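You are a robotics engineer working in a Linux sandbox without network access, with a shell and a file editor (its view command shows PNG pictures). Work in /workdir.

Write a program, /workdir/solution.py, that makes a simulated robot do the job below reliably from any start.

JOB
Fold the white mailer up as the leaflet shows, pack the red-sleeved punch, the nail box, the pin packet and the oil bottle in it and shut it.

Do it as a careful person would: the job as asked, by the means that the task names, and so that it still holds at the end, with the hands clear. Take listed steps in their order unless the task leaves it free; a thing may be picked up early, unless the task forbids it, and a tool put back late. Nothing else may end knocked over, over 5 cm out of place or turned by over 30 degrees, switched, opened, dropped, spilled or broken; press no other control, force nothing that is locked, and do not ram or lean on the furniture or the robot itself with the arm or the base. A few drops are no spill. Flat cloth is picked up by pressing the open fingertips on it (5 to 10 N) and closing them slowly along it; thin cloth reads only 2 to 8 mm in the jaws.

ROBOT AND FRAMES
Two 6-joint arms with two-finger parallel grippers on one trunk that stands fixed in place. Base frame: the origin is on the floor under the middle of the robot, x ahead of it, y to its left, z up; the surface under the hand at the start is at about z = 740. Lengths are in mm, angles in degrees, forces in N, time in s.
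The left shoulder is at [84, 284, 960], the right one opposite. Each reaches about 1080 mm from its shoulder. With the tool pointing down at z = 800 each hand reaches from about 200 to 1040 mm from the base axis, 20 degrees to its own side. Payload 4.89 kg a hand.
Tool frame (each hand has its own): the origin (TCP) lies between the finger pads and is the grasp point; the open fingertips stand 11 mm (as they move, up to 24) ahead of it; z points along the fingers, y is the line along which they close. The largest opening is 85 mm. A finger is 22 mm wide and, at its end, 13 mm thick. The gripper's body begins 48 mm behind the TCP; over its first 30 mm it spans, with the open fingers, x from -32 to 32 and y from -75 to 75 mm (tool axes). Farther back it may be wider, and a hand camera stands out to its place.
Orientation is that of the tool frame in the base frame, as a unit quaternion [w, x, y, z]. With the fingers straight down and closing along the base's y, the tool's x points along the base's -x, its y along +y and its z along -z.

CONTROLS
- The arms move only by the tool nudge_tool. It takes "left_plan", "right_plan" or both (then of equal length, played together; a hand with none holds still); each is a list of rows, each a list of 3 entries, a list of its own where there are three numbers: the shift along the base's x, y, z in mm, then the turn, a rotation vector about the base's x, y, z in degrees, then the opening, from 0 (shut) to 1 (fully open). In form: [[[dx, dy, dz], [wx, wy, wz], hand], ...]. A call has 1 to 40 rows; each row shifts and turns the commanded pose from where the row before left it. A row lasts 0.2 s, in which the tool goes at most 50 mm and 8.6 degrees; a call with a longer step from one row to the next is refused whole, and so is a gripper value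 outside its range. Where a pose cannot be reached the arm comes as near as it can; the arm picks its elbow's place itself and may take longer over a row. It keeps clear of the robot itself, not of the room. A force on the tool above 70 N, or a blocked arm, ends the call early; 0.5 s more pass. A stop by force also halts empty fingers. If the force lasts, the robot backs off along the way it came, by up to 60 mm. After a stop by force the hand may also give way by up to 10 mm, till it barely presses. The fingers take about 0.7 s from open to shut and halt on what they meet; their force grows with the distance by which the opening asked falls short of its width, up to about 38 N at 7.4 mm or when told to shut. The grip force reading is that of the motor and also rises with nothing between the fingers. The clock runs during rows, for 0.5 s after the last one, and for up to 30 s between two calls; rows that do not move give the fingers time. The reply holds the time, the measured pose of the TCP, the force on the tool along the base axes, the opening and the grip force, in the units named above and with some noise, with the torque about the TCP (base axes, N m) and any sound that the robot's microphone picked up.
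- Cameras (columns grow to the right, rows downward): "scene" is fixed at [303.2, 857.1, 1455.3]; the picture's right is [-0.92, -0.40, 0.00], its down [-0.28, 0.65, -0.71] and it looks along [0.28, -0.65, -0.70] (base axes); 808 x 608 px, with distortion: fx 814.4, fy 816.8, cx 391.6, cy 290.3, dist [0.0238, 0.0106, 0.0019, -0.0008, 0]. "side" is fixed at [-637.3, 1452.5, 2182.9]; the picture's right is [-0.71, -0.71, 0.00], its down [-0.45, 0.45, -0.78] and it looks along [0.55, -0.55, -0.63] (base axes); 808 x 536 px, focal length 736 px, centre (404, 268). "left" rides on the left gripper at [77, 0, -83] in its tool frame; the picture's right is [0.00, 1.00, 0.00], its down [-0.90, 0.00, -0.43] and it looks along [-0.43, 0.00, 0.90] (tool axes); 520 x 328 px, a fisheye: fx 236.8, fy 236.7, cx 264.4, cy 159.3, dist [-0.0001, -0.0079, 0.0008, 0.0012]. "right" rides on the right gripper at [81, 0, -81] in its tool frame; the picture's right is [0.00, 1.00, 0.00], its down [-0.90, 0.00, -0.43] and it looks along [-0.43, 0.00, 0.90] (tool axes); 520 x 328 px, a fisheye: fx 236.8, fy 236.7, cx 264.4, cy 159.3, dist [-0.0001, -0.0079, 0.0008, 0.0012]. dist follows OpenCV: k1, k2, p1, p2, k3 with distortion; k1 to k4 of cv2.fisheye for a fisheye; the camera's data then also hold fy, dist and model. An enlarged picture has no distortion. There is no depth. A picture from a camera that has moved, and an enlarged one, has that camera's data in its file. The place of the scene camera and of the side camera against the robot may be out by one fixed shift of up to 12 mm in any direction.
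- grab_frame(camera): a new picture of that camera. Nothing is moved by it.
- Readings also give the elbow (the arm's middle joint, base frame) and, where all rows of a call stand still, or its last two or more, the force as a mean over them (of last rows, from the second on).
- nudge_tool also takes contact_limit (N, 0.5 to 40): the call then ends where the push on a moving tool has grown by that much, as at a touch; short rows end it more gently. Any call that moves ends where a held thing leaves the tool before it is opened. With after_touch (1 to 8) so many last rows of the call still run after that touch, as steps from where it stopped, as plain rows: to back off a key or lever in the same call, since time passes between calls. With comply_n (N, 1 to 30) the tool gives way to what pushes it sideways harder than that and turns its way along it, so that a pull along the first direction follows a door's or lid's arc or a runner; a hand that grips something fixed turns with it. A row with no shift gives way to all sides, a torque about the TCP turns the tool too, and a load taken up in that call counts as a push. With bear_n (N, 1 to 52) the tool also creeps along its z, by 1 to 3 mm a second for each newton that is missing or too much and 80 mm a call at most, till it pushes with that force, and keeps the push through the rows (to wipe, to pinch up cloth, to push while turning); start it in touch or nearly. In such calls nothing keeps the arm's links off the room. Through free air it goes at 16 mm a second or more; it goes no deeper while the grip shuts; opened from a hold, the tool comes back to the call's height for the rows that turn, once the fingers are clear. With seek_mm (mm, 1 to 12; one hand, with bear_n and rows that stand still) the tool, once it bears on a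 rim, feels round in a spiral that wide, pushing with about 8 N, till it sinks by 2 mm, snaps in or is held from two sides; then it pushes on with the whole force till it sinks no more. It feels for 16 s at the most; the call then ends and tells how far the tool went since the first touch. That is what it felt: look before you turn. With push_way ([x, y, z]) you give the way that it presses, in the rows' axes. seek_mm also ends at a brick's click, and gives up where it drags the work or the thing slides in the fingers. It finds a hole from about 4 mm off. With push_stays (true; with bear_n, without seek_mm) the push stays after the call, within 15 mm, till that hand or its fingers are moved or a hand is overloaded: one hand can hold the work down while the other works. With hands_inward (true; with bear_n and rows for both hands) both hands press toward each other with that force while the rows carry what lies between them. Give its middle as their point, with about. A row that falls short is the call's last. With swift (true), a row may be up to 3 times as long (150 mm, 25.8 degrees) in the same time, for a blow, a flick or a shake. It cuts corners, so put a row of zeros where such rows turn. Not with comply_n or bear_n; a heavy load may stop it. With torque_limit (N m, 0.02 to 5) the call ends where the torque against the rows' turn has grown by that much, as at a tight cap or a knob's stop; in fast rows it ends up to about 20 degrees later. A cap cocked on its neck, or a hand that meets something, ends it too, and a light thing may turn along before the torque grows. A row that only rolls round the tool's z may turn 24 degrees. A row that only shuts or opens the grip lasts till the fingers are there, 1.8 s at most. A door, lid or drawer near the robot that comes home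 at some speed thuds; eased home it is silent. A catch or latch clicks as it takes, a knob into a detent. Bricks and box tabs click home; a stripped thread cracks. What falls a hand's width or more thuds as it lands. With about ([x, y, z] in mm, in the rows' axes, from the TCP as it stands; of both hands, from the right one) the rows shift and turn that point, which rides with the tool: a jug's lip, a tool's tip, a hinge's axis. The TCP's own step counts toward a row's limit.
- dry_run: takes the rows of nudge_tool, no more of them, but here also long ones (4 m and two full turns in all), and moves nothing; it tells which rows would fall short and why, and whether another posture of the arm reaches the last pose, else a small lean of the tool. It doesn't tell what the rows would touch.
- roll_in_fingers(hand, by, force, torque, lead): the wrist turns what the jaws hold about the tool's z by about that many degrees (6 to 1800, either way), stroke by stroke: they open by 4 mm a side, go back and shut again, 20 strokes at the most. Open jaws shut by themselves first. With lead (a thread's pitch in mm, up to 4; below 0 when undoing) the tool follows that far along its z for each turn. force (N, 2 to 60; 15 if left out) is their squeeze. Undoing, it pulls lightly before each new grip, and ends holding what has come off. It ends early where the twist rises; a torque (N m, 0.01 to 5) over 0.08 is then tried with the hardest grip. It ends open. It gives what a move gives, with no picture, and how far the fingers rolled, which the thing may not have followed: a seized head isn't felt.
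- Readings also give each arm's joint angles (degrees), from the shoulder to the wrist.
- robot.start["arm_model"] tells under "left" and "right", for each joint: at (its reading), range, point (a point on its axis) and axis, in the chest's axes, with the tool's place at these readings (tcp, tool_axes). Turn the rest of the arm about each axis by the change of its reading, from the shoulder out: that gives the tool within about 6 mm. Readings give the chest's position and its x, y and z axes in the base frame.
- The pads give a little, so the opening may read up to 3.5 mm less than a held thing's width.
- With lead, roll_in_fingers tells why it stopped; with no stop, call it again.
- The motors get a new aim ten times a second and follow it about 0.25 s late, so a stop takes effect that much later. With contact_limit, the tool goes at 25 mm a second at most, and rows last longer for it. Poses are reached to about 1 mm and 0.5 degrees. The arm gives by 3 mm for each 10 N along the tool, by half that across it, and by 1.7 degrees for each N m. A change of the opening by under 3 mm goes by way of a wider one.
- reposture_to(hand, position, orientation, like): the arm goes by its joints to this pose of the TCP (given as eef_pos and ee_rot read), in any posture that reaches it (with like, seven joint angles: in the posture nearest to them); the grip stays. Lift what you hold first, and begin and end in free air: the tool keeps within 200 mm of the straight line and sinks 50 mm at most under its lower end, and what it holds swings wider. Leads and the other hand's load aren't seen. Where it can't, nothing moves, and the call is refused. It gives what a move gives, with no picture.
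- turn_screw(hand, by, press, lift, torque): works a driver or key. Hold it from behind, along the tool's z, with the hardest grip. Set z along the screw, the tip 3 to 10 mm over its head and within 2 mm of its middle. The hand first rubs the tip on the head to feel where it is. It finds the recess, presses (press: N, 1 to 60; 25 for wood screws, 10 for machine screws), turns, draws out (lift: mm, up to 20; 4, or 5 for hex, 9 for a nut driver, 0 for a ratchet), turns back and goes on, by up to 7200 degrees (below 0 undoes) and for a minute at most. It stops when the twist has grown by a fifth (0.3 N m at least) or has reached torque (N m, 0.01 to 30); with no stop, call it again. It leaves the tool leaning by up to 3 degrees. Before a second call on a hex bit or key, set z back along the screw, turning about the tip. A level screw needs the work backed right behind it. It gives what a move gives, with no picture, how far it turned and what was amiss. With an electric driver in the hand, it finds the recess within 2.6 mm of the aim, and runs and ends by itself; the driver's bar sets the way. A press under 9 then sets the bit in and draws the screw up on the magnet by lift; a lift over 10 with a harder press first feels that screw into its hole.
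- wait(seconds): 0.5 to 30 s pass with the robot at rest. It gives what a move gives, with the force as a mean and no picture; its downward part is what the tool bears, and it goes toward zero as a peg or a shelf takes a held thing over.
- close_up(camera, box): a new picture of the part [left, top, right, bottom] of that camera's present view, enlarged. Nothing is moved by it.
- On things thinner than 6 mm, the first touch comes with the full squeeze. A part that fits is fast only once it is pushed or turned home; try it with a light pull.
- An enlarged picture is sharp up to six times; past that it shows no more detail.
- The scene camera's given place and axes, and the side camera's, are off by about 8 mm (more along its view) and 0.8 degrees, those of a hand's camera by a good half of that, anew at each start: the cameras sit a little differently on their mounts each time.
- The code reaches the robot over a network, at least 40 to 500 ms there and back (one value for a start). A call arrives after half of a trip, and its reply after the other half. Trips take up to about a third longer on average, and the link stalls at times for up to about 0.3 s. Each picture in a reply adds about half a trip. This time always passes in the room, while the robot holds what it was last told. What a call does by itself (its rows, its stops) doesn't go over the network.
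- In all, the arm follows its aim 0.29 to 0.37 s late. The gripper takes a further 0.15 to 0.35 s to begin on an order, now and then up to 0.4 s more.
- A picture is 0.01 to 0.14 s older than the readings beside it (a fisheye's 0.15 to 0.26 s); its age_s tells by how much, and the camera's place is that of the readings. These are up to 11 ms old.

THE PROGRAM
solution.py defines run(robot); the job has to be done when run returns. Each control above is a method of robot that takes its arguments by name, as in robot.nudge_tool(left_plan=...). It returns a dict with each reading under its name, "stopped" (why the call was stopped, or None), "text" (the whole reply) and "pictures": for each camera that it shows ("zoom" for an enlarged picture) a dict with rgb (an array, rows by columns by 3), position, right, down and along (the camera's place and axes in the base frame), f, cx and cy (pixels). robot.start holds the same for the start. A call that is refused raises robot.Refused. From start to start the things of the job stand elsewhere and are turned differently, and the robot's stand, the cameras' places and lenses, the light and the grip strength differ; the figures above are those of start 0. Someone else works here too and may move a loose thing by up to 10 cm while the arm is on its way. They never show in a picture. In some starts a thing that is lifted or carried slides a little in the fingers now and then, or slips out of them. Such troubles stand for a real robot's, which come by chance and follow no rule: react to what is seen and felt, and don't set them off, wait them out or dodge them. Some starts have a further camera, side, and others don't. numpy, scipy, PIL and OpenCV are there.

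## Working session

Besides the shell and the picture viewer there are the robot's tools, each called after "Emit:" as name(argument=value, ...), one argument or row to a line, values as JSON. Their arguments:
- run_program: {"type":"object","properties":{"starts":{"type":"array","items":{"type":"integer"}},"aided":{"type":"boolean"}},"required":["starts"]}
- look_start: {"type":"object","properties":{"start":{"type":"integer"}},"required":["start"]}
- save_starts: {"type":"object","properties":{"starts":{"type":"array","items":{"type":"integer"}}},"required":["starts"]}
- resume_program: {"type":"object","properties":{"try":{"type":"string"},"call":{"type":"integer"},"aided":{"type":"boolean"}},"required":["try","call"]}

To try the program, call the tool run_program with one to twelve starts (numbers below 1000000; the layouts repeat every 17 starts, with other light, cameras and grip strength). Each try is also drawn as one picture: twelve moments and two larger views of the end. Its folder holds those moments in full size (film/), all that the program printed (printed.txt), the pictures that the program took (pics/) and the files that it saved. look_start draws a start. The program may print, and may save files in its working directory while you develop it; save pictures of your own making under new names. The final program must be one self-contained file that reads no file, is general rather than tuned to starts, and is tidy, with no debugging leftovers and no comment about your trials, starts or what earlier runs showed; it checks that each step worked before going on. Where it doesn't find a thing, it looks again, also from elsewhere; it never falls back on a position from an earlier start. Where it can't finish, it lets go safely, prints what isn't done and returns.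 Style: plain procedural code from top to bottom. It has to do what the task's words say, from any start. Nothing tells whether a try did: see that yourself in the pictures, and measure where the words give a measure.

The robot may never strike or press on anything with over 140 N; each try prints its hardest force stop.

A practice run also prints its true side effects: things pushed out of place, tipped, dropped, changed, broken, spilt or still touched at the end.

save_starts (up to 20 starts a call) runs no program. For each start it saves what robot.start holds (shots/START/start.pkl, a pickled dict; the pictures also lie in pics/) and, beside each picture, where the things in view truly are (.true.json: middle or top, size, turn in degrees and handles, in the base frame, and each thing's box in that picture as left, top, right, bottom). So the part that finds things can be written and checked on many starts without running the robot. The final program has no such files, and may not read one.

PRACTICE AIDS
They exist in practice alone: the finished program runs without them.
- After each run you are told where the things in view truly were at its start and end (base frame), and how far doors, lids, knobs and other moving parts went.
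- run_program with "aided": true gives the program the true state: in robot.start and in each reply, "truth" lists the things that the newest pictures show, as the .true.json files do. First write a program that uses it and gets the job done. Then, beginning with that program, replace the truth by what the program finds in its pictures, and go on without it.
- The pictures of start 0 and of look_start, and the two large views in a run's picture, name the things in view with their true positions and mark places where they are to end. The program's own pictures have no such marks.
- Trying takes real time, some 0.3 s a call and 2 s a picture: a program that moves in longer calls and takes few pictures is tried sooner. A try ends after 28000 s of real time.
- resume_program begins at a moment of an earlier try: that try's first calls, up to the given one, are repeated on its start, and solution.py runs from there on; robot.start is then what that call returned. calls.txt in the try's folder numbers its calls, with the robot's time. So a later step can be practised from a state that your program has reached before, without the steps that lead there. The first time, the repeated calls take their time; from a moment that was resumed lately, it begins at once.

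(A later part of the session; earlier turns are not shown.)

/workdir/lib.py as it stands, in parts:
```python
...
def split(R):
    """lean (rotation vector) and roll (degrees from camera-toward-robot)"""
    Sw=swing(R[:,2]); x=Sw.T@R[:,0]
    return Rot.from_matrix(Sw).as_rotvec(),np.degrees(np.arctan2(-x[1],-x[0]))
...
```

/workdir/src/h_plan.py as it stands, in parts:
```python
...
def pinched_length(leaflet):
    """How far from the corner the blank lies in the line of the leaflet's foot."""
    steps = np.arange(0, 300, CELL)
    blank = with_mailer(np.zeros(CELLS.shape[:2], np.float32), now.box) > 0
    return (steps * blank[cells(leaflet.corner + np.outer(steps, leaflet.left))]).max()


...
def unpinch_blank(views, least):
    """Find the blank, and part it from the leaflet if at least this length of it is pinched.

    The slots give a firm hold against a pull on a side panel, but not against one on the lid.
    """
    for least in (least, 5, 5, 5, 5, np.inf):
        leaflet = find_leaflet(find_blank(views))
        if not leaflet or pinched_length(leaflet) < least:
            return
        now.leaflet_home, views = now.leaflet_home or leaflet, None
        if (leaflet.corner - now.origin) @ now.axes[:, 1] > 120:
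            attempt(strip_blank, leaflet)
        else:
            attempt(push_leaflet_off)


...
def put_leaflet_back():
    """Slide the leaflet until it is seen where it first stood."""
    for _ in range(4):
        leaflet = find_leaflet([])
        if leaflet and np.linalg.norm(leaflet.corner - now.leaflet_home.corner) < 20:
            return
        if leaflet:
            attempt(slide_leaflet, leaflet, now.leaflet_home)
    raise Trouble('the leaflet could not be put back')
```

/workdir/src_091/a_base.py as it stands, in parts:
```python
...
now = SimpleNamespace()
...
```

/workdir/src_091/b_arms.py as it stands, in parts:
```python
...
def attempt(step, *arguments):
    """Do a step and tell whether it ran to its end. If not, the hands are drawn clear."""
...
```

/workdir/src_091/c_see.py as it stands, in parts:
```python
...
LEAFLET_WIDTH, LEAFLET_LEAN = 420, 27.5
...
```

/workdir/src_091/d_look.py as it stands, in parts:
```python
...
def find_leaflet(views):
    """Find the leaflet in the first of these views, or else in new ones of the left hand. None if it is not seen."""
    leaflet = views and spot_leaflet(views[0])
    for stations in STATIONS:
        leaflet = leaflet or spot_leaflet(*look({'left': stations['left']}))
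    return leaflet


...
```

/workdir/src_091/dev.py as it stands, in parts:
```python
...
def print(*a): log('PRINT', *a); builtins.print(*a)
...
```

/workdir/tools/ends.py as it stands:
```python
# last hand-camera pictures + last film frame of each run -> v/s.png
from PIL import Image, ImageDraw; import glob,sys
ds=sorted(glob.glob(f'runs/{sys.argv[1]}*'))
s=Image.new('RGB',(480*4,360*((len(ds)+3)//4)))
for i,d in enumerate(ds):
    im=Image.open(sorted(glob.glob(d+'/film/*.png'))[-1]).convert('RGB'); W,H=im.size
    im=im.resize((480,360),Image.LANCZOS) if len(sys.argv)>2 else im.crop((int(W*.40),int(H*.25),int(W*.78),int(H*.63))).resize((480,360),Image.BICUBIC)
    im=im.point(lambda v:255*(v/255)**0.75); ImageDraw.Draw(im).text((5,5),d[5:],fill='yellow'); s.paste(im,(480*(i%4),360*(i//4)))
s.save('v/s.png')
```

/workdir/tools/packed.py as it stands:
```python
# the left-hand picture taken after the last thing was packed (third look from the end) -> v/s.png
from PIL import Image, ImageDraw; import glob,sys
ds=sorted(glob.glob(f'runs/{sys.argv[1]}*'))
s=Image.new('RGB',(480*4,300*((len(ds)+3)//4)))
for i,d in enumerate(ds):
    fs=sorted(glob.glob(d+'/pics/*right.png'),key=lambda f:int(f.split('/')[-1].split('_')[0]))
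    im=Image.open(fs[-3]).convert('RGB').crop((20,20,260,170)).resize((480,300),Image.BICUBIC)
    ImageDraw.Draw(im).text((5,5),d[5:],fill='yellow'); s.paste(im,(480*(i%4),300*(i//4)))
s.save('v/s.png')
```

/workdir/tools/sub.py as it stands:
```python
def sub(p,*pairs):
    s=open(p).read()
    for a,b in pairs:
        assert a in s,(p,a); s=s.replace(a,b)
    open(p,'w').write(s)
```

View /workdir/v/s.png

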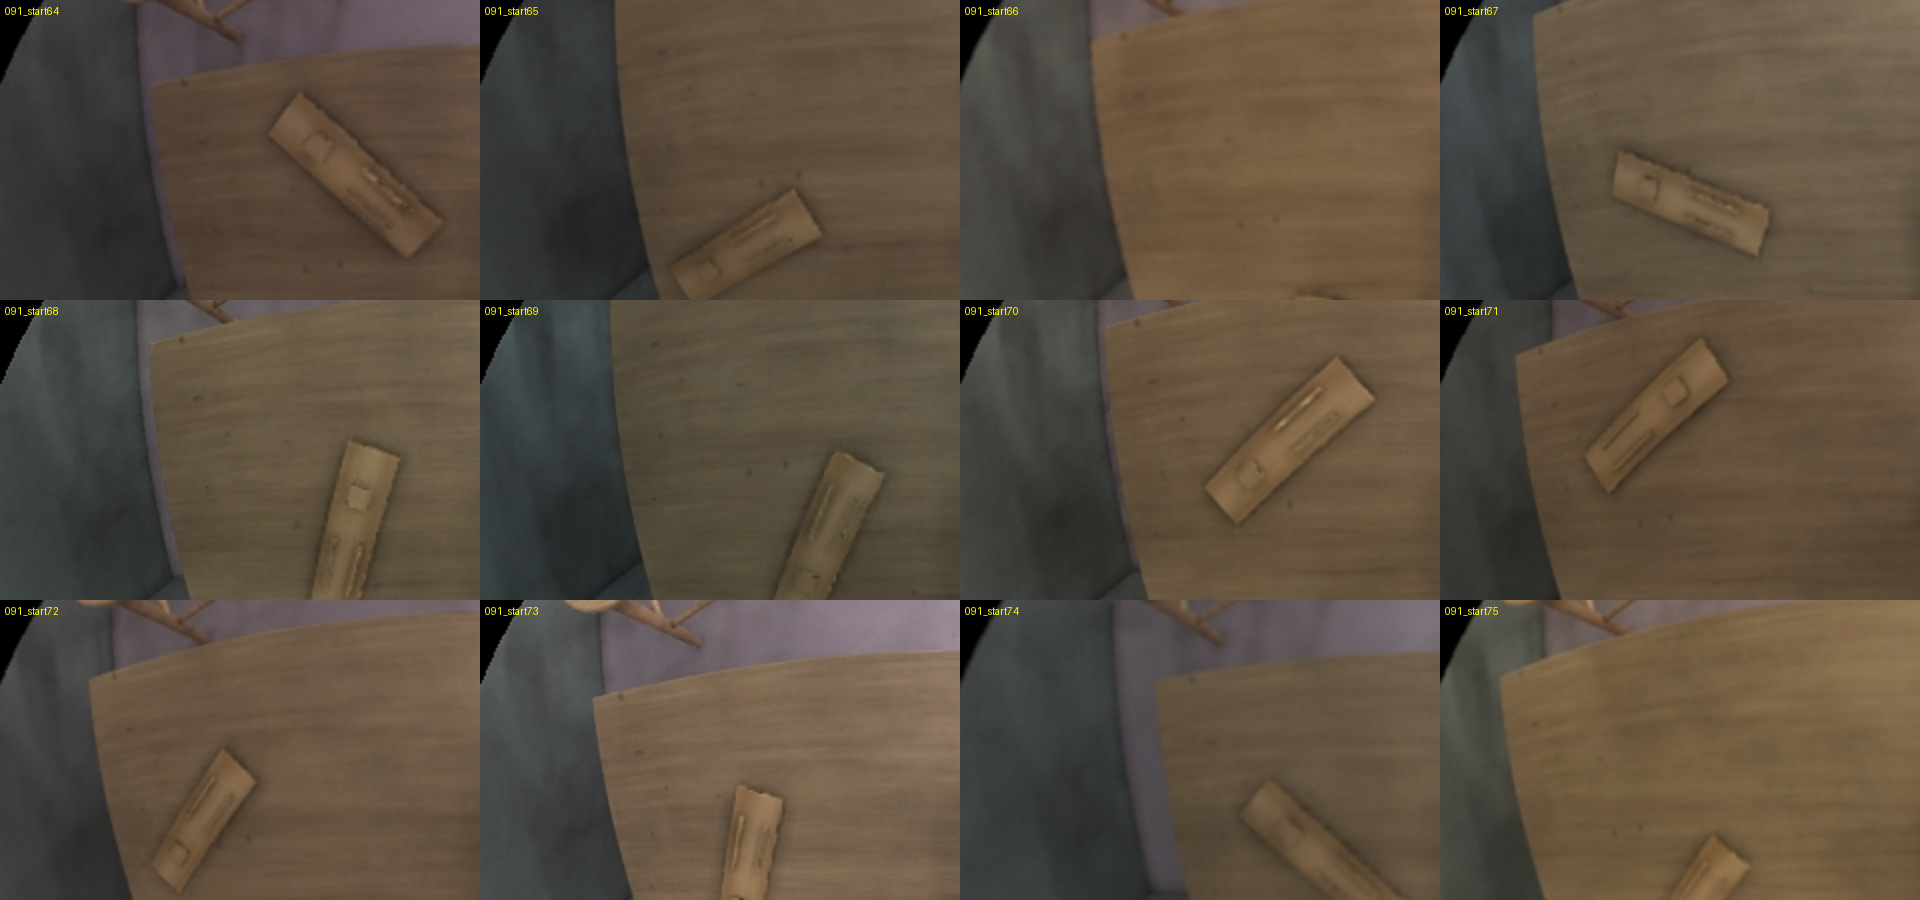

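```bash
cd /workdir; sed -i 's/crop((20,20,260,170)).resize((480,300)/crop((270,70,510,250)).resize((400,300)/; s/480\*/400*/g' tools/packed.py; python3 tools/packed.py 091
```

```text
(no output)
```

View /workdir/v/s.png

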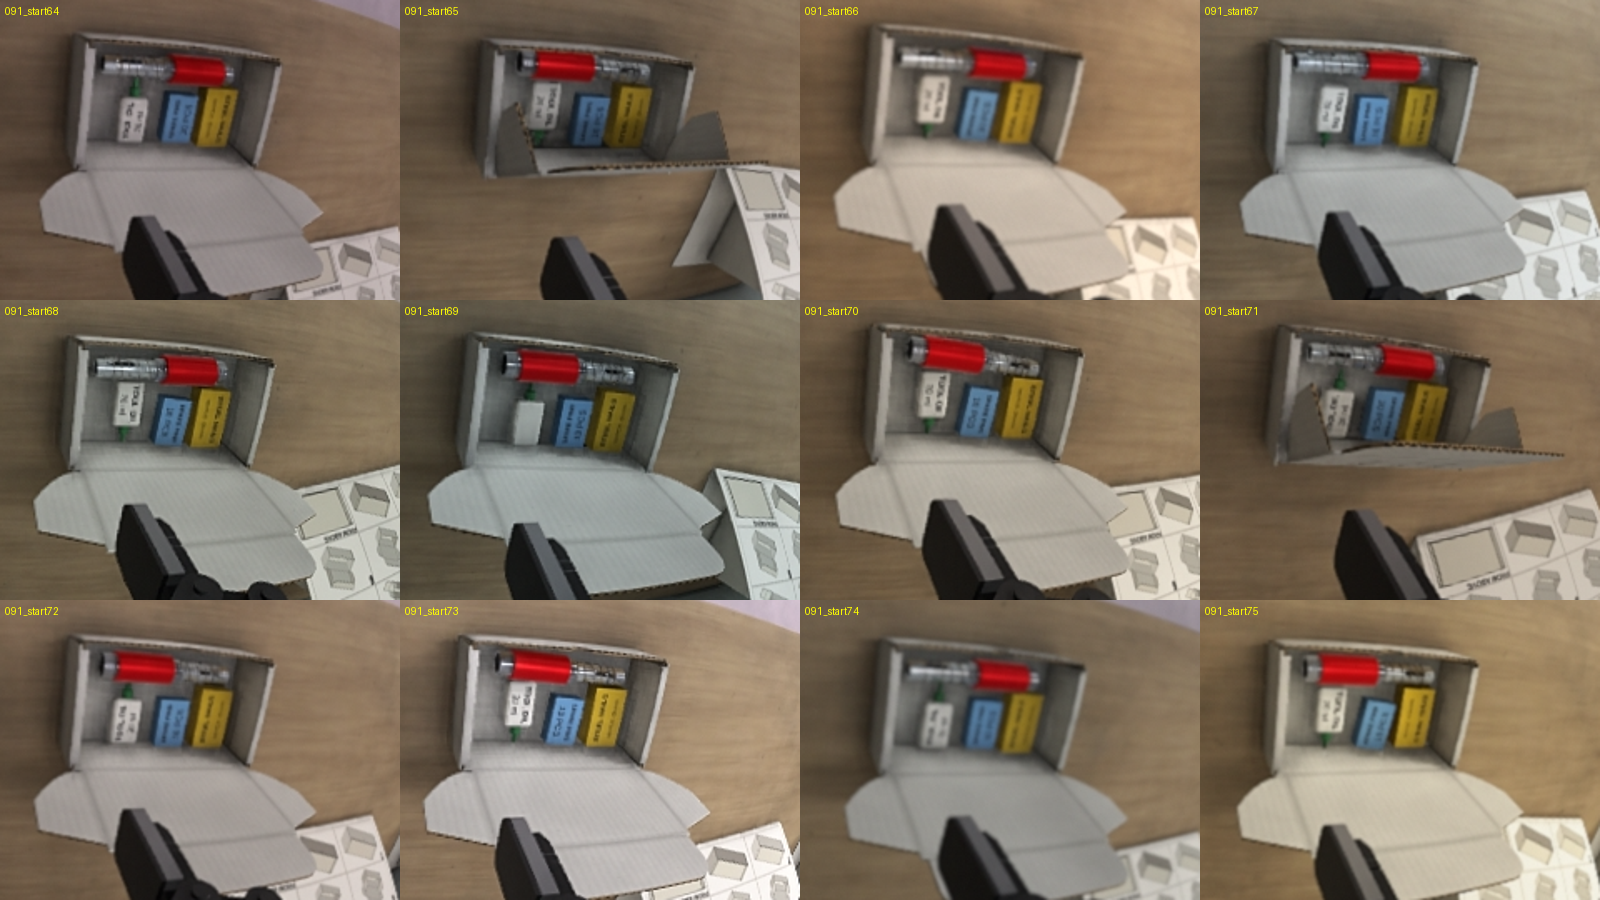

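```bash
cd /workdir; cat > tools/blend.py <<'E'
# first frame (red channel) against last frame (cyan) -> v/s.png
from PIL import Image, ImageDraw; import glob,sys,numpy as np
ds=sorted(glob.glob(f'runs/{sys.argv[1]}*'))
s=Image.new('RGB',(480*4,360*((len(ds)+3)//4)))
for i,d in enumerate(ds):
    fs=sorted(glob.glob(d+'/film/*.png')); a,b=(Image.open(f).convert('L').resize((480,360),Image.LANCZOS) for f in (fs[0],fs[-1]))
    im=Image.merge('RGB',(a,b,b)); ImageDraw.Draw(im).text((5,5),d[5:],fill='yellow'); s.paste(im,(480*(i%4),360*(i//4)))
s.save('v/s.png')
E
python3 tools/blend.py 091
```

```text
(no output)
```

View /workdir/v/s.png

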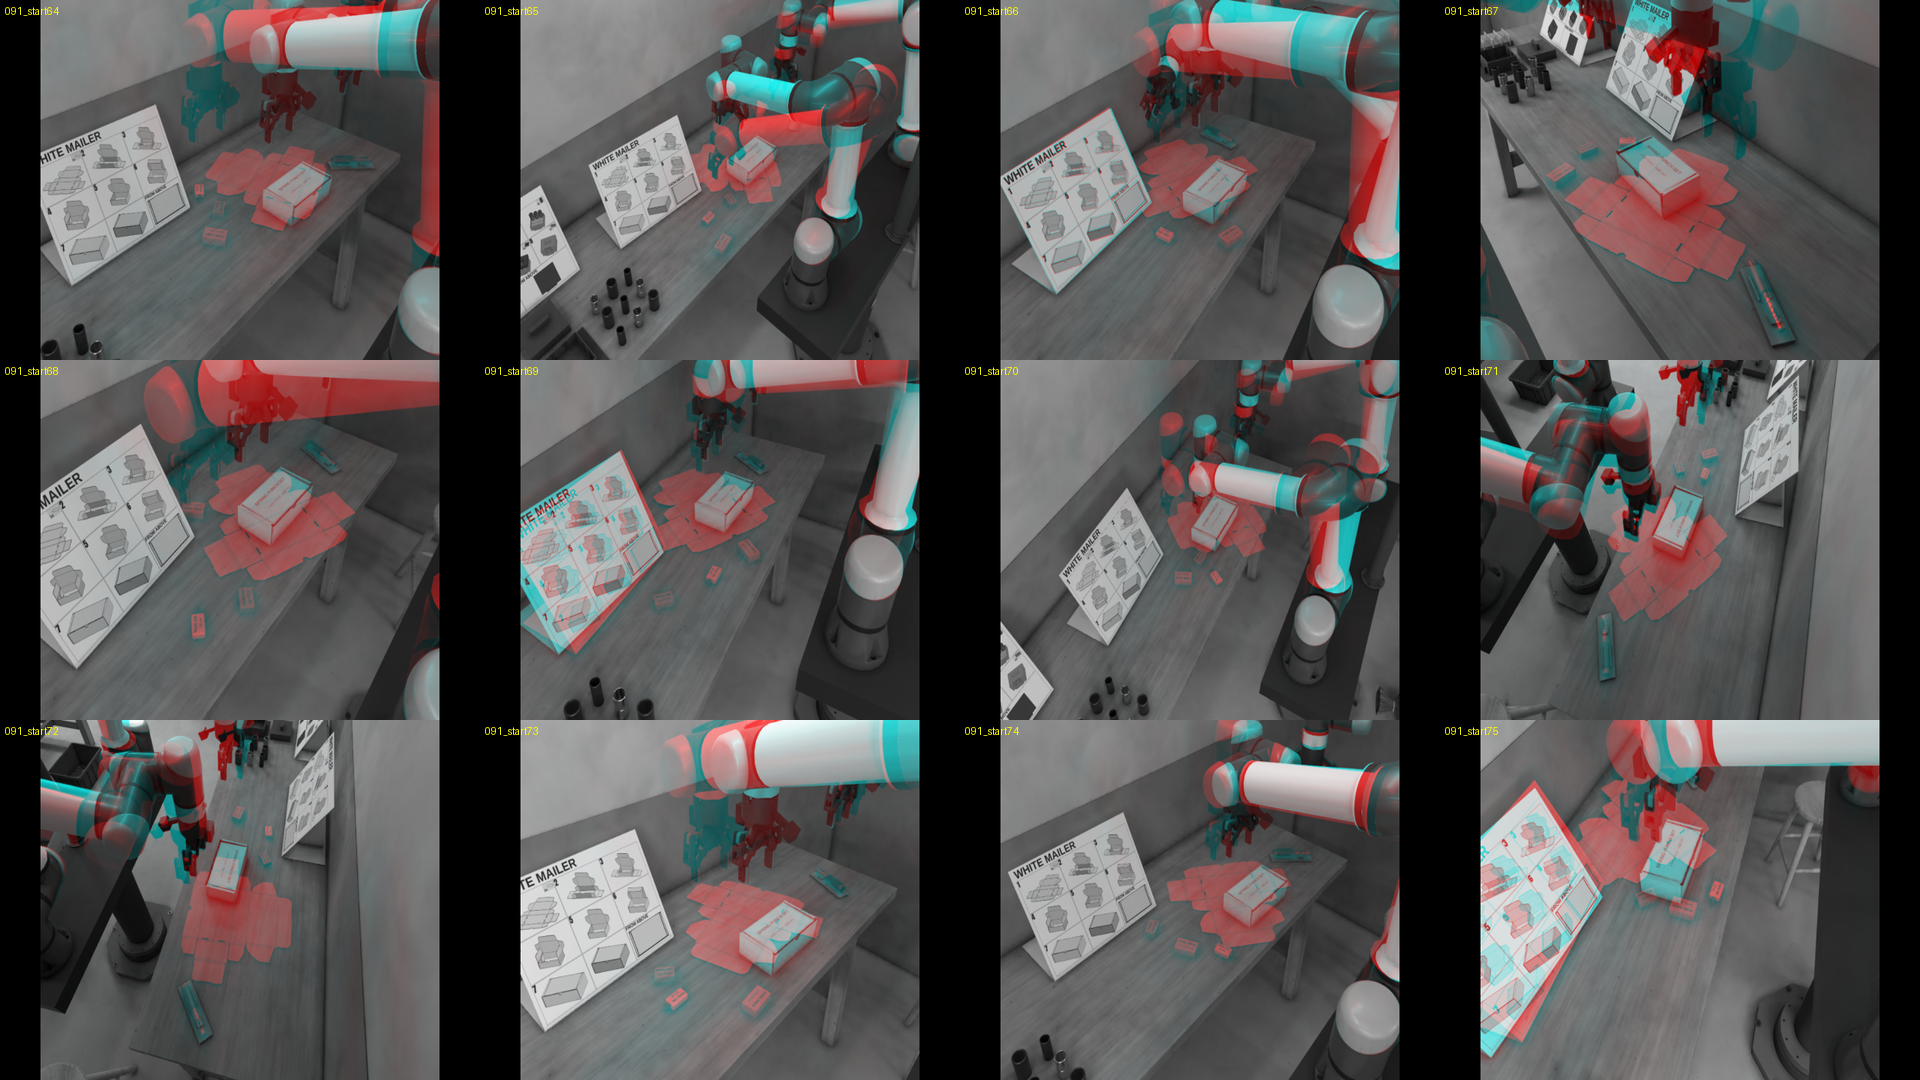

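```bash
cd /workdir; python3 - <<'E'
import pickle,glob
def load(p):
    out=[]
    with open(p,'rb') as f:
        while True:
            try: out.append(pickle.load(f))
            except EOFError: return out
for d in sorted(glob.glob('runs/090*'))+sorted(glob.glob('runs/088*'))+['runs/072_start18','runs/072_start24']:
    try: D=load(d+'/data.pkl')
    except Exception as e: print(d,e); continue
    L=[(round(v['T']['leaflet']['t']),v['T']['leaflet']['centre'][:2],v['T']['leaflet']['yaw']) for v in D if v['kind']=='view' and 'leaflet' in v['T']]
    R=[(v['T']['punch rest']['centre'][:2],v['T']['punch rest']['yaw']) for v in D if v['kind']=='view' and 'punch rest' in v['T']]
    ch=[L[0]]+[b for a,b in zip(L,L[1:]) if max(abs(a[1][0]-b[1][0]),abs(a[1][1]-b[1][1]))>2] if L else []
    print(d[5:],int(d.split('start')[1])%17,ch[:8],L[-1:] ,'| rest',R[:1],R[-1:])
E
grep -h leaflet runs/090_start52/log.txt runs/090_start58/log.txt
```

```text
090_start51 0 [(0, [796.0, 475.0], -84.0)] [(842, [796.0, 475.0], -84.0)] | rest [([610.0, -286.0], 160.0)] [([611.0, -285.0], 160.0)]
090_start52 1 [(0, [776.0, 512.0], -91.0), (49, [804.0, 522.0], -95.0), (112, [798.0, 526.0], -98.0)] [(767, [798.0, 526.0], -98.0)] | rest [([619.0, -273.0], -29.0)] [([619.0, -274.0], -29.0)]
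090_start53 2 [(0, [817.0, 471.0], -88.0)] [(747, [817.0, 471.0], -88.0)] | rest [([538.0, -304.0], -52.0)] [([538.0, -304.0], -52.0)]
090_start54 3 [(0, [855.0, 369.0], -82.0)] [(726, [855.0, 369.0], -82.0)] | rest [([499.0, -409.0], 121.0)] [([500.0, -409.0], 121.0)]
090_start55 4 [(0, [887.0, 364.0], -89.0)] [(742, [887.0, 364.0], -89.0)] | rest [([577.0, -458.0], -48.0)] [([577.0, -458.0], -48.0)]
090_start56 5 [(76, [929.0, 444.0], -86.0)] [(772, [929.0, 444.0], -86.0)] | rest [([648.0, -372.0], -21.0)] [([648.0, -372.0], -21.0)]
090_start57 6 [(55, [939.0, 500.0], -90.0)] [(660, [939.0, 500.0], -90.0)] | rest [([633.0, -285.0], -137.0)] [([633.0, -285.0], -137.0)]
090_start58 7 [(160, [875.0, 389.0], -97.0)] [(906, [875.0, 389.0], -97.0)] | rest [([682.0, -409.0], -45.0)] [([681.0, -409.0], -45.0)]
090_start59 8 [(0, [961.0, 353.0], -90.0)] [(885, [961.0, 353.0], -90.0)] | rest [([692.0, -367.0], -76.0)] [([692.0, -367.0], -76.0)]
090_start60 9 [(61, [933.0, 441.0], -90.0)] [(737, [933.0, 441.0], -90.0)] | rest [([737.0, -390.0], 136.0)] [([737.0, -390.0], 136.0)]
090_start62 11 [(43, [830.0, 364.0], -89.0)] [(769, [830.0, 364.0], -89.0)] | rest [([605.0, -390.0], -13.0)] [([605.0, -390.0], -13.0)]
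090_start63 12 [(0, [883.0, 281.0], -90.0)] [(741, [883.0, 281.0], -90.0)] | rest [([605.0, -451.0], -14.0)] [([604.0, -451.0], -14.0)]
088_start10 10 [(54, [833.0, 417.0], -89.0), (92, [518.0, 425.0], -44.0), (101, [483.0, 388.0], -38.0), (105, [464.0, 374.0], -35.0), (110, [443.0, 360.0], -30.0), (121, [387.0, 350.0], -13.0), (161, [367.0, 331.0], 15.0), (165, [411.0, 365.0], 14.0)] [(253, [402.0, 226.0], 15.0)] | rest [([500.0, -308.0], 8.0)] [([500.0, -308.0], 8.0)]
088_start15 15 [(0, [861.0, 334.0], -89.0), (284, [881.0, 403.0], -95.0), (1025, [862.0, 331.0], -90.0)] [(1025, [862.0, 331.0], -90.0)] | rest [([755.0, -333.0], 172.0)] [([755.0, -333.0], 172.0)]
088_start27 10 [(0, [844.0, 379.0], -91.0), (128, [844.0, 439.0], -90.0), (1021, [843.0, 399.0], -90.0)] [(1021, [843.0, 399.0], -90.0)] | rest [([500.0, -308.0], 8.0)] [([500.0, -307.0], 9.0)]
088_start32 15 [(0, [861.0, 334.0], -89.0), (349, [880.0, 400.0], -96.0), (1144, [856.0, 336.0], -90.0)] [(1144, [856.0, 336.0], -90.0)] | rest [([755.0, -334.0], 172.0)] [([755.0, -334.0], 172.0)]
088_start35 1 [(0, [780.0, 513.0], -92.0), (121, [789.0, 556.0], -95.0), (988, [769.0, 517.0], -93.0)] [(988, [769.0, 517.0], -93.0)] | rest [([619.0, -273.0], -29.0)] [([619.0, -273.0], -29.0)]
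088_start41 7 [(191, [876.0, 388.0], -97.0)] [(229, [876.0, 388.0], -97.0)] | rest [([682.0, -408.0], -45.0)] [([682.0, -408.0], -45.0)]
072_start18 1 [(0, [780.0, 513.0], -92.0), (55, [804.0, 522.0], -95.0), (119, [797.0, 524.0], -97.0)] [(818, [797.0, 524.0], -97.0)] | rest [([619.0, -273.0], -29.0)] [([619.0, -273.0], -29.0)]
072_start24 7 [(0, [861.0, 358.0], -89.0), (128, [874.0, 390.0], -97.0)] [(818, [874.0, 390.0], -97.0)] | rest [([682.0, -408.0], -45.0)] [([682.0, -408.0], -45.0)]
0 0s leaflet 669,305 -1.5 pinched 15 true 676,304 -1.0
34 74s leaflet 672,323 -7.5 pinched 0 true 690,321 -5.0
0 0s leaflet 771,140 1.5 pinched 15 true 210,-96 90
37 88s leaflet 744,188 -7.5 pinched 0 true 210,-96 90
```

```bash
cd /workdir; python3 - <<'E'
exec(open('tools/sub.py').read())
sub('src/h_plan.py',
('''        if not leaflet or pinched_length(leaflet) < least:
            return
        now.leaflet_home, views = now.leaflet_home or leaflet, None
''','''        length, views = pinched_length(leaflet) if leaflet else 0, None
        if length and not now.leaflet_home:
            now.leaflet_home = leaflet
        if length < least:
            return
'''),
('''    for _ in range(4):
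        leaflet = find_leaflet([])
        if leaflet and np.linalg.norm(leaflet.corner - now.leaflet_home.corner) < 20:
            return
        if leaflet:
            attempt(slide_leaflet, leaflet, now.leaflet_home)
''','''    home = now.leaflet_home
    for _ in range(4):
        leaflet = find_leaflet([])
        if not leaflet:
            continue
        if np.linalg.norm(leaflet.corner - home.corner + (leaflet.left - home.left) * LEAFLET_WIDTH / 2) < 22:
            return
        attempt(slide_leaflet, leaflet, home)
'''))
E
./mk2 src/dev.py e/leaf3.py
```

```text
1928 solution.py
```

Emit:
run_program(
  starts=[860,877,894,911,928,865,882,851,868,857,874,858],
  aided=true,
)

```text
start 860: the program ran to its end; ended at 1066 s after 352 calls; force stops 0; side effects: none; picture: runs/092_start860/film.png
truly, at the start (base frame, mm): white mailer middle [650.0, -16.0, 743.0], turned -44.0 degrees; red-sleeved punch middle [500.0, -309.0, 762.0], turned 8.0 degrees; white mailer inside top [653.0, -13.0, 745.0], turned -44.0 degrees; nail box middle [463.0, 291.0, 751.0], turned 98.0 degrees; pin packet middle [528.0, 397.0, 749.0], turned -179.0 degrees; oil bottle middle [644.0, 333.0, 749.0], turned -32.0 degrees; leaflet middle [844.0, 379.0, 873.0], turned -91.0 degrees; white mailer front wall middle [588.0, -80.0, 743.0], turned to 0.1 degrees (shut 90.0, open 0.0); white mailer right front ear middle [682.0, -171.0, 745.0], turned to -0.0 degrees (shut 90.0, open 0.0); white mailer left front ear middle [495.0, 12.0, 742.0], turned to 0.9 degrees (shut 90.0, open 0.0); white mailer left lid wing middle [689.0, 195.0, 743.0], turned to -0.0 degrees (shut 90.0, open 0.0); punch rest middle [500.0, -308.0, 745.0], turned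 8.0 degrees; white mailer right outer wall middle [750.0, -113.0, 744.0], turned to -1.5 degrees (shut 90.0, open 0.0); white mailer left outer wall middle [551.0, 81.0, 742.0], turned to 0.8 degrees (shut 90.0, open 0.0); white mailer right wall top middle [774.0, -137.0, 744.0], turned to -0.5 degrees (shut 90.0, open 0.0); white mailer left wall top middle [526.0, 105.0, 742.0], turned to 0.1 degrees (shut 90.0, open 0.0)
truly, at the end (base frame, mm): white mailer middle [595.0, 27.0, 741.0], turned -92.0 degrees; red-sleeved punch middle [556.0, 32.0, 759.0], turned 88.0 degrees; white mailer inside top [599.0, 27.0, 743.0], turned -92.0 degrees; nail box middle [609.0, 94.0, 754.0], turned -1.0 degrees; pin packet middle [615.0, 42.0, 752.0], turned 176.0 degrees; oil bottle middle [609.0, -14.0, 752.0], turned -1.0 degrees; white mailer back wall middle [653.0, 26.0, 772.0], turned to 91.1 degrees (shut 90.0, open 0.0); white mailer left back ear middle [629.0, 131.0, 770.0], turned to 89.5 degrees (shut 90.0, open 0.0); white mailer lid middle [595.0, 27.0, 800.0], turned to 91.2 degrees (shut 90.0, open 0.0); white mailer left wall top middle [597.0, 132.0, 802.0], turned to 93.6 degrees (shut 90.0, open 0.0); white mailer left lid wing middle [597.0, 125.0, 778.0], turned to 89.0 degrees (shut 90.0, open 0.0); white mailer left inner wall middle [597.0, 129.0, 772.0], turned to 85.8 degrees (shut 90.0, open 0.0); white mailer left outer wall middle [597.0, 136.0, 772.0], turned to 89.6 degrees (shut 90.0, open 0.0); white mailer right back ear middle [624.0, -79.0, 770.0], turned to 89.5 degrees (shut 90.0, open 0.0); white mailer right wall top middle [592.0, -78.0, 802.0], turned to 94.9 degrees (shut 90.0, open 0.0); white mailer left front ear middle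 [562.0, 133.0, 773.0], turned to 89.5 degrees (shut 90.0, open 0.0)
truly, parts that move: white mailer front wall turns from 90 (shut) to 0 (open) degrees: 0.1 at the start, 0.1 to 0.1 on the way, 0.1 at the end; white mailer right front ear turns from 90 (shut) to 0 (open) degrees: -0 at the start, -0 to -0 on the way, -0 at the end; white mailer left front ear turns from 90 (shut) to 0 (open) degrees: 0.9 at the start, 0.9 to 0.9 on the way, 0.9 at the end; white mailer left lid wing turns from 90 (shut) to 0 (open) degrees: -0 at the start, -0 to -0 on the way, -0 at the end; white mailer right outer wall turns from 90 (shut) to 0 (open) degrees: -1.5 at the start, -1.5 to -1.5 on the way, -1.5 at the end; white mailer left outer wall turns from 90 (shut) to 0 (open) degrees: 0.8 at the start, 0.8 to 0.8 on the way, 0.8 at the end; white mailer right wall top turns from 90 (shut) to 0 (open) degrees: -0.5 at the start, -0.5 to -0.5 on the way, -0.5 at the end; white mailer left wall top turns from 90 (shut) to 0 (open) degrees: 0.1 at the start, 0.1 to 0.1 on the way, 0.1 at the end
The mailer is folded, packed and shut.

start 877: the program ran to its end; ended at 1103 s after 362 calls; force stops 0; side effects: none; picture: runs/092_start877/film.png
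truly, at the start (base frame, mm): white mailer middle [650.0, -16.0, 743.0], turned -44.0 degrees; red-sleeved punch middle [500.0, -309.0, 762.0], turned 8.0 degrees; white mailer inside top [653.0, -13.0, 745.0], turned -44.0 degrees; nail box middle [463.0, 291.0, 751.0], turned 98.0 degrees; pin packet middle [528.0, 397.0, 749.0], turned -179.0 degrees; oil bottle middle [644.0, 333.0, 749.0], turned -32.0 degrees; leaflet middle [844.0, 379.0, 873.0], turned -91.0 degrees; white mailer left lid wing middle [689.0, 195.0, 742.0], turned to -0.0 degrees (shut 90.0, open 0.0); white mailer right front ear middle [683.0, -171.0, 745.0], turned to -0.0 degrees (shut 90.0, open 0.0); white mailer front wall middle [588.0, -80.0, 743.0], turned to 0.1 degrees (shut 90.0, open 0.0); punch rest middle [500.0, -308.0, 745.0], turned 8.0 degrees; white mailer right outer wall middle [750.0, -113.0, 744.0], turned to -1.5 degrees (shut 90.0, open 0.0); white mailer tuck flap middle [833.0, 171.0, 749.0], turned to 7.7 degrees (shut 90.0, open 0.0); white mailer left back ear middle [618.0, 139.0, 742.0], turned to 0.8 degrees (shut 90.0, open 0.0); white mailer right wall top middle [774.0, -137.0, 744.0], turned to -0.5 degrees (shut 90.0, open 0.0); white mailer left front ear middle [495.0, 12.0, 742.0], turned to 0.9 degrees (shut 90.0, open 0.0)
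truly, at the end (base frame, mm): white mailer middle [594.0, 26.0, 741.0], turned -92.0 degrees; red-sleeved punch middle [555.0, 28.0, 758.0], turned 88.0 degrees; white mailer inside top [598.0, 26.0, 743.0], turned -92.0 degrees; nail box middle [610.0, 89.0, 754.0], turned 178.0 degrees; pin packet middle [617.0, 40.0, 752.0], turned 174.0 degrees; oil bottle middle [609.0, -15.0, 752.0], turned -2.0 degrees; white mailer back wall middle [653.0, 24.0, 772.0], turned to 91.3 degrees (shut 90.0, open 0.0); white mailer lid middle [595.0, 26.0, 800.0], turned to 91.1 degrees (shut 90.0, open 0.0); white mailer left back ear middle [630.0, 130.0, 770.0], turned to 89.5 degrees (shut 90.0, open 0.0); white mailer left wall top middle [598.0, 131.0, 803.0], turned to 79.6 degrees (shut 90.0, open 0.0); white mailer left lid wing middle [598.0, 123.0, 778.0], turned to 89.0 degrees (shut 90.0, open 0.0); white mailer left inner wall middle [598.0, 127.0, 774.0], turned to 99.7 degrees (shut 90.0, open 0.0); white mailer left outer wall middle [598.0, 134.0, 772.0], turned to 89.6 degrees (shut 90.0, open 0.0); white mailer right back ear middle [623.0, -80.0, 770.0], turned to 89.5 degrees (shut 90.0, open 0.0); white mailer right wall top middle [591.0, -79.0, 803.0], turned to 85.2 degrees (shut 90.0, open 0.0); white mailer right lid wing middle [591.0, -72.0, 778.0], turned to 89.0 degrees (shut 90.0, open 0.0)
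truly, parts that move: white mailer left lid wing turns from 90 (shut) to 0 (open) degrees: -0 at the start, -0 to -0 on the way, -0 at the end; white mailer right front ear turns from 90 (shut) to 0 (open) degrees: -0 at the start, -0 to -0 on the way, -0 at the end; white mailer front wall turns from 90 (shut) to 0 (open) degrees: 0.1 at the start, 0.1 to 0.1 on the way, 0.1 at the end; white mailer right outer wall turns from 90 (shut) to 0 (open) degrees: -1.5 at the start, -1.5 to -1.5 on the way, -1.5 at the end; white mailer tuck flap turns from 90 (shut) to 0 (open) degrees: 7.7 at the start, 7.7 to 7.7 on the way, 7.7 at the end; white mailer left back ear turns from 90 (shut) to 0 (open) degrees: 0.8 at the start, 0.8 to 0.8 on the way, 0.8 at the end; white mailer right wall top turns from 90 (shut) to 0 (open) degrees: -0.5 at the start, -0.5 to -0.5 on the way, -0.5 at the end; white mailer left front ear turns from 90 (shut) to 0 (open) degrees: 0.9 at the start, 0.9 to 0.9 on the way, 0.9 at the end
shift_thing: the left hand missed the nail box
The mailer is folded, packed and shut.

start 894: the program ran to its end; ended at 1022 s after 356 calls; force stops 0; side effects: none; picture: runs/092_start894/film.png
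truly, at the start (base frame, mm): white mailer middle [650.0, -16.0, 743.0], turned -44.0 degrees; red-sleeved punch middle [500.0, -309.0, 762.0], turned 8.0 degrees; white mailer inside top [653.0, -13.0, 745.0], turned -44.0 degrees; nail box middle [463.0, 291.0, 751.0], turned 98.0 degrees; pin packet middle [528.0, 397.0, 749.0], turned -179.0 degrees; oil bottle middle [644.0, 333.0, 749.0], turned -32.0 degrees; leaflet middle [844.0, 379.0, 873.0], turned -91.0 degrees; white mailer left lid wing middle [689.0, 195.0, 743.0], turned to -0.0 degrees (shut 90.0, open 0.0); white mailer right front ear middle [683.0, -171.0, 745.0], turned to -0.0 degrees (shut 90.0, open 0.0); white mailer right outer wall middle [750.0, -113.0, 744.0], turned to -1.5 degrees (shut 90.0, open 0.0); white mailer left back ear middle [618.0, 139.0, 742.0], turned to 0.8 degrees (shut 90.0, open 0.0); white mailer right wall top middle [774.0, -137.0, 744.0], turned to -0.5 degrees (shut 90.0, open 0.0); white mailer right inner wall middle [798.0, -160.0, 743.0], turned to -0.1 degrees (shut 90.0, open 0.0); white mailer tuck flap middle [833.0, 171.0, 749.0], turned to 7.7 degrees (shut 90.0, open 0.0); white mailer front wall middle [588.0, -80.0, 743.0], turned to 0.1 degrees (shut 90.0, open 0.0); punch rest middle [500.0, -308.0, 745.0], turned 8.0 degrees
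truly, at the end (base frame, mm): white mailer middle [593.0, 26.0, 741.0], turned -89.0 degrees; white mailer inside top [597.0, 26.0, 743.0], turned -89.0 degrees; nail box middle [608.0, 93.0, 754.0], turned 1.0 degrees; pin packet middle [616.0, 43.0, 752.0], turned 178.0 degrees; oil bottle middle [611.0, -13.0, 752.0], turned 2.0 degrees; white mailer back wall middle [651.0, 27.0, 772.0], turned to 91.3 degrees (shut 90.0, open 0.0); white mailer lid middle [593.0, 26.0, 800.0], turned to 91.0 degrees (shut 90.0, open 0.0); white mailer left back ear middle [623.0, 132.0, 770.0], turned to 89.5 degrees (shut 90.0, open 0.0); white mailer left wall top middle [591.0, 132.0, 803.0], turned to 82.4 degrees (shut 90.0, open 0.0); white mailer left lid wing middle [591.0, 124.0, 778.0], turned to 89.0 degrees (shut 90.0, open 0.0); white mailer left inner wall middle [591.0, 128.0, 773.0], turned to 96.9 degrees (shut 90.0, open 0.0); white mailer left outer wall middle [591.0, 135.0, 772.0], turned to 89.6 degrees (shut 90.0, open 0.0); white mailer right back ear middle [626.0, -78.0, 770.0], turned to 89.5 degrees (shut 90.0, open 0.0); white mailer right wall top middle [594.0, -79.0, 802.0], turned to 93.7 degrees (shut 90.0, open 0.0); white mailer right lid wing middle [594.0, -71.0, 778.0], turned to 89.0 degrees (shut 90.0, open 0.0); white mailer right inner wall middle [594.0, -75.0, 772.0], turned to 85.6 degrees (shut 90.0, open 0.0)
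truly, parts that move: white mailer left lid wing turns from 90 (shut) to 0 (open) degrees: -0 at the start, -0 to -0 on the way, -0 at the end; white mailer right front ear turns from 90 (shut) to 0 (open) degrees: -0 at the start, -0 to -0 on the way, -0 at the end; white mailer right outer wall turns from 90 (shut) to 0 (open) degrees: -1.5 at the start, -1.5 to -1.5 on the way, -1.5 at the end; white mailer left back ear turns from 90 (shut) to 0 (open) degrees: 0.8 at the start, 0.8 to 0.8 on the way, 0.8 at the end; white mailer right wall top turns from 90 (shut) to 0 (open) degrees: -0.5 at the start, -0.5 to -0.5 on the way, -0.5 at the end; white mailer right inner wall turns from 90 (shut) to 0 (open) degrees: -0.1 at the start, -0.1 to -0.1 on the way, -0.1 at the end; white mailer tuck flap turns from 90 (shut) to 0 (open) degrees: 7.7 at the start, 7.7 to 7.7 on the way, 7.7 at the end; white mailer front wall turns from 90 (shut) to 0 (open) degrees: 0.1 at the start, 0.1 to 0.1 on the way, 0.1 at the end
The mailer is folded, packed and shut.

start 911: the program ran to its end; ended at 90 s after 47 calls; force stops 0; side effects: none; picture: runs/092_start911/film.png
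truly, at the start (base frame, mm): white mailer middle [650.0, -16.0, 743.0], turned -44.0 degrees; red-sleeved punch middle [500.0, -309.0, 762.0], turned 8.0 degrees; white mailer inside top [653.0, -13.0, 745.0], turned -44.0 degrees; nail box middle [463.0, 291.0, 751.0], turned 98.0 degrees; pin packet middle [528.0, 397.0, 749.0], turned -179.0 degrees; oil bottle middle [644.0, 333.0, 749.0], turned -32.0 degrees; white mailer front wall middle [588.0, -80.0, 743.0], turned to 0.1 degrees (shut 90.0, open 0.0); white mailer left front ear middle [495.0, 12.0, 742.0], turned to 0.9 degrees (shut 90.0, open 0.0); white mailer right front ear middle [682.0, -171.0, 745.0], turned to -0.0 degrees (shut 90.0, open 0.0); white mailer left outer wall middle [551.0, 81.0, 742.0], turned to 0.8 degrees (shut 90.0, open 0.0); white mailer right outer wall middle [750.0, -113.0, 744.0], turned to -1.5 degrees (shut 90.0, open 0.0); white mailer left wall top middle [526.0, 105.0, 742.0], turned to 0.1 degrees (shut 90.0, open 0.0); punch rest middle [500.0, -308.0, 745.0], turned 8.0 degrees; white mailer back wall middle [713.0, 48.0, 743.0], turned to 0.3 degrees (shut 90.0, open 0.0); white mailer right wall top middle [774.0, -137.0, 744.0], turned to -0.5 degrees (shut 90.0, open 0.0); white mailer left inner wall middle [502.0, 128.0, 742.0], turned to 0.1 degrees (shut 90.0, open 0.0)
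truly, at the end (base frame, mm): white mailer middle [562.0, 18.0, 743.0], turned -16.0 degrees; red-sleeved punch middle [500.0, -309.0, 762.0], turned 8.0 degrees; white mailer inside top [563.0, 22.0, 745.0], turned -16.0 degrees; nail box middle [418.0, 252.0, 751.0], turned 155.0 degrees; pin packet middle [401.0, 302.0, 749.0], turned 156.0 degrees; oil bottle middle [460.0, 277.0, 749.0], turned -25.0 degrees; white mailer lid middle [612.0, 189.0, 747.0], turned to 3.3 degrees (shut 90.0, open 0.0); white mailer front wall middle [537.0, -67.0, 743.0], turned to 0.0 degrees (shut 90.0, open 0.0); white mailer left lid wing middle [498.0, 223.0, 745.0], turned to -2.6 degrees (shut 90.0, open 0.0); white mailer tuck flap middle [636.0, 269.0, 753.0], turned to 0.6 degrees (shut 90.0, open 0.0); white mailer back wall middle [587.0, 104.0, 743.0], turned to 0.4 degrees (shut 90.0, open 0.0); white mailer right front ear middle [663.0, -103.0, 745.0], turned to -0.1 degrees (shut 90.0, open 0.0); white mailer left back ear middle [461.0, 140.0, 743.0], turned to 0.5 degrees (shut 90.0, open 0.0); leaflet middle [400.0, 432.0, 876.0], turned -25.0 degrees; white mailer right outer wall middle [696.0, -21.0, 744.0], turned to -0.6 degrees (shut 90.0, open 0.0); white mailer left front ear middle [412.0, -29.0, 743.0], turned to 0.8 degrees (shut 90.0, open 0.0)
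truly, parts that move: white mailer front wall turns from 90 (shut) to 0 (open) degrees: 0.1 at the start, 0.1 to 0.1 on the way, 0.1 at the end; white mailer left front ear turns from 90 (shut) to 0 (open) degrees: 0.9 at the start, 0.9 to 0.9 on the way, 0.9 at the end; white mailer right front ear turns from 90 (shut) to 0 (open) degrees: -0 at the start, -0 to -0 on the way, -0 at the end; white mailer left outer wall turns from 90 (shut) to 0 (open) degrees: 0.8 at the start, 0.8 to 0.8 on the way, 0.8 at the end; white mailer right outer wall turns from 90 (shut) to 0 (open) degrees: -1.5 at the start, -1.5 to -1.5 on the way, -1.5 at the end; white mailer left wall top turns from 90 (shut) to 0 (open) degrees: 0.1 at the start, 0.1 to 0.1 on the way, 0.1 at the end; white mailer back wall turns from 90 (shut) to 0 (open) degrees: 0.3 at the start, 0.3 to 0.3 on the way, 0.3 at the end; white mailer right wall top turns from 90 (shut) to 0 (open) degrees: -0.5 at the start, -0.5 to -0.5 on the way, -0.5 at the end
Stopped because the blank was not seen clearly. Not done: folding the mailer, packing the punch, packing the nail box, packing the pin packet, packing the oil bottle, shutting the lid.

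start 928: the program ran to its end; ended at 1114 s after 349 calls; force stops 0; side effects: none; picture: runs/092_start928/film.png
truly, at the start (base frame, mm): white mailer middle [650.0, -16.0, 743.0], turned -44.0 degrees; red-sleeved punch middle [500.0, -309.0, 762.0], turned 8.0 degrees; white mailer inside top [652.0, -13.0, 745.0], turned -44.0 degrees; nail box middle [463.0, 291.0, 751.0], turned 98.0 degrees; pin packet middle [528.0, 397.0, 749.0], turned -179.0 degrees; oil bottle middle [644.0, 333.0, 749.0], turned -32.0 degrees; white mailer front wall middle [587.0, -80.0, 743.0], turned to 0.1 degrees (shut 90.0, open 0.0); white mailer left front ear middle [494.0, 12.0, 742.0], turned to 0.9 degrees (shut 90.0, open 0.0); white mailer right front ear middle [682.0, -171.0, 745.0], turned to -0.0 degrees (shut 90.0, open 0.0); white mailer left outer wall middle [550.0, 81.0, 742.0], turned to 0.8 degrees (shut 90.0, open 0.0); white mailer right outer wall middle [749.0, -113.0, 744.0], turned to -1.5 degrees (shut 90.0, open 0.0); punch rest middle [500.0, -308.0, 745.0], turned 8.0 degrees; white mailer left wall top middle [526.0, 104.0, 742.0], turned to 0.1 degrees (shut 90.0, open 0.0); white mailer right wall top middle [773.0, -137.0, 744.0], turned to -0.5 degrees (shut 90.0, open 0.0); white mailer back wall middle [712.0, 48.0, 743.0], turned to 0.2 degrees (shut 90.0, open 0.0); white mailer left inner wall middle [502.0, 128.0, 742.0], turned to 0.1 degrees (shut 90.0, open 0.0)
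truly, at the end (base frame, mm): white mailer middle [595.0, 29.0, 741.0], turned -91.0 degrees; red-sleeved punch middle [557.0, 31.0, 759.0], turned 89.0 degrees; white mailer inside top [599.0, 29.0, 743.0], turned -91.0 degrees; nail box middle [609.0, 96.0, 754.0], turned 179.0 degrees; pin packet middle [620.0, 43.0, 752.0], turned 175.0 degrees; oil bottle middle [612.0, -12.0, 752.0], turned -1.0 degrees; white mailer back wall middle [654.0, 29.0, 772.0], turned to 91.3 degrees (shut 90.0, open 0.0); white mailer left back ear middle [629.0, 134.0, 770.0], turned to 89.5 degrees (shut 90.0, open 0.0); white mailer left wall top middle [596.0, 134.0, 803.0], turned to 83.9 degrees (shut 90.0, open 0.0); white mailer lid middle [595.0, 29.0, 800.0], turned to 91.0 degrees (shut 90.0, open 0.0); white mailer left lid wing middle [597.0, 127.0, 778.0], turned to 89.0 degrees (shut 90.0, open 0.0); white mailer left inner wall middle [596.0, 131.0, 773.0], turned to 95.4 degrees (shut 90.0, open 0.0); white mailer left outer wall middle [597.0, 138.0, 772.0], turned to 89.6 degrees (shut 90.0, open 0.0); white mailer right back ear middle [626.0, -76.0, 770.0], turned to 89.5 degrees (shut 90.0, open 0.0); white mailer right wall top middle [594.0, -76.0, 802.0], turned to 93.6 degrees (shut 90.0, open 0.0); white mailer left front ear middle [561.0, 135.0, 773.0], turned to 89.5 degrees (shut 90.0, open 0.0)
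truly, parts that move: white mailer front wall turns from 90 (shut) to 0 (open) degrees: 0.1 at the start, 0.1 to 0.1 on the way, 0.1 at the end; white mailer left front ear turns from 90 (shut) to 0 (open) degrees: 0.9 at the start, 0.9 to 0.9 on the way, 0.9 at the end; white mailer right front ear turns from 90 (shut) to 0 (open) degrees: -0 at the start, -0 to -0 on the way, -0 at the end; white mailer left outer wall turns from 90 (shut) to 0 (open) degrees: 0.8 at the start, 0.8 to 0.8 on the way, 0.8 at the end; white mailer right outer wall turns from 90 (shut) to 0 (open) degrees: -1.5 at the start, -1.5 to -1.5 on the way, -1.5 at the end; white mailer left wall top turns from 90 (shut) to 0 (open) degrees: 0.1 at the start, 0.1 to 0.1 on the way, 0.1 at the end; white mailer right wall top turns from 90 (shut) to 0 (open) degrees: -0.5 at the start, -0.5 to -0.5 on the way, -0.5 at the end; white mailer back wall turns from 90 (shut) to 0 (open) degrees: 0.2 at the start, 0.2 to 0.2 on the way, 0.2 at the end
The mailer is folded, packed and shut.

start 865: the program ran to its end; ended at 1088 s after 363 calls; force stops 0; side effects: none; picture: runs/092_start865/film.png
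truly, at the start (base frame, mm): white mailer middle [673.0, -43.0, 743.0], turned -116.0 degrees; red-sleeved punch middle [755.0, -332.0, 762.0], turned 172.0 degrees; white mailer inside top [676.0, -45.0, 745.0], turned -116.0 degrees; nail box middle [452.0, 122.0, 751.0], turned -111.0 degrees; pin packet middle [527.0, 29.0, 749.0], turned 101.0 degrees; oil bottle middle [641.0, 225.0, 749.0], turned 1.0 degrees; white mailer right wall top middle [596.0, -198.0, 743.0], turned to -0.1 degrees (shut 90.0, open 0.0); white mailer right outer wall middle [611.0, -168.0, 743.0], turned to -0.0 degrees (shut 90.0, open 0.0); white mailer right inner wall middle [581.0, -228.0, 743.0], turned to -0.0 degrees (shut 90.0, open 0.0); white mailer right back ear middle [693.0, -200.0, 745.0], turned to -0.0 degrees (shut 90.0, open 0.0); white mailer right front ear middle [535.0, -122.0, 742.0], turned to 0.1 degrees (shut 90.0, open 0.0); white mailer right lid wing middle [779.0, -230.0, 744.0], turned to -0.0 degrees (shut 90.0, open 0.0); punch rest middle [755.0, -334.0, 745.0], turned 172.0 degrees; white mailer back wall middle [753.0, -83.0, 745.0], turned to -1.7 degrees (shut 90.0, open 0.0); leaflet middle [861.0, 334.0, 873.0], turned -89.0 degrees; white mailer left front ear middle [652.0, 113.0, 742.0], turned to 0.3 degrees (shut 90.0, open 0.0)
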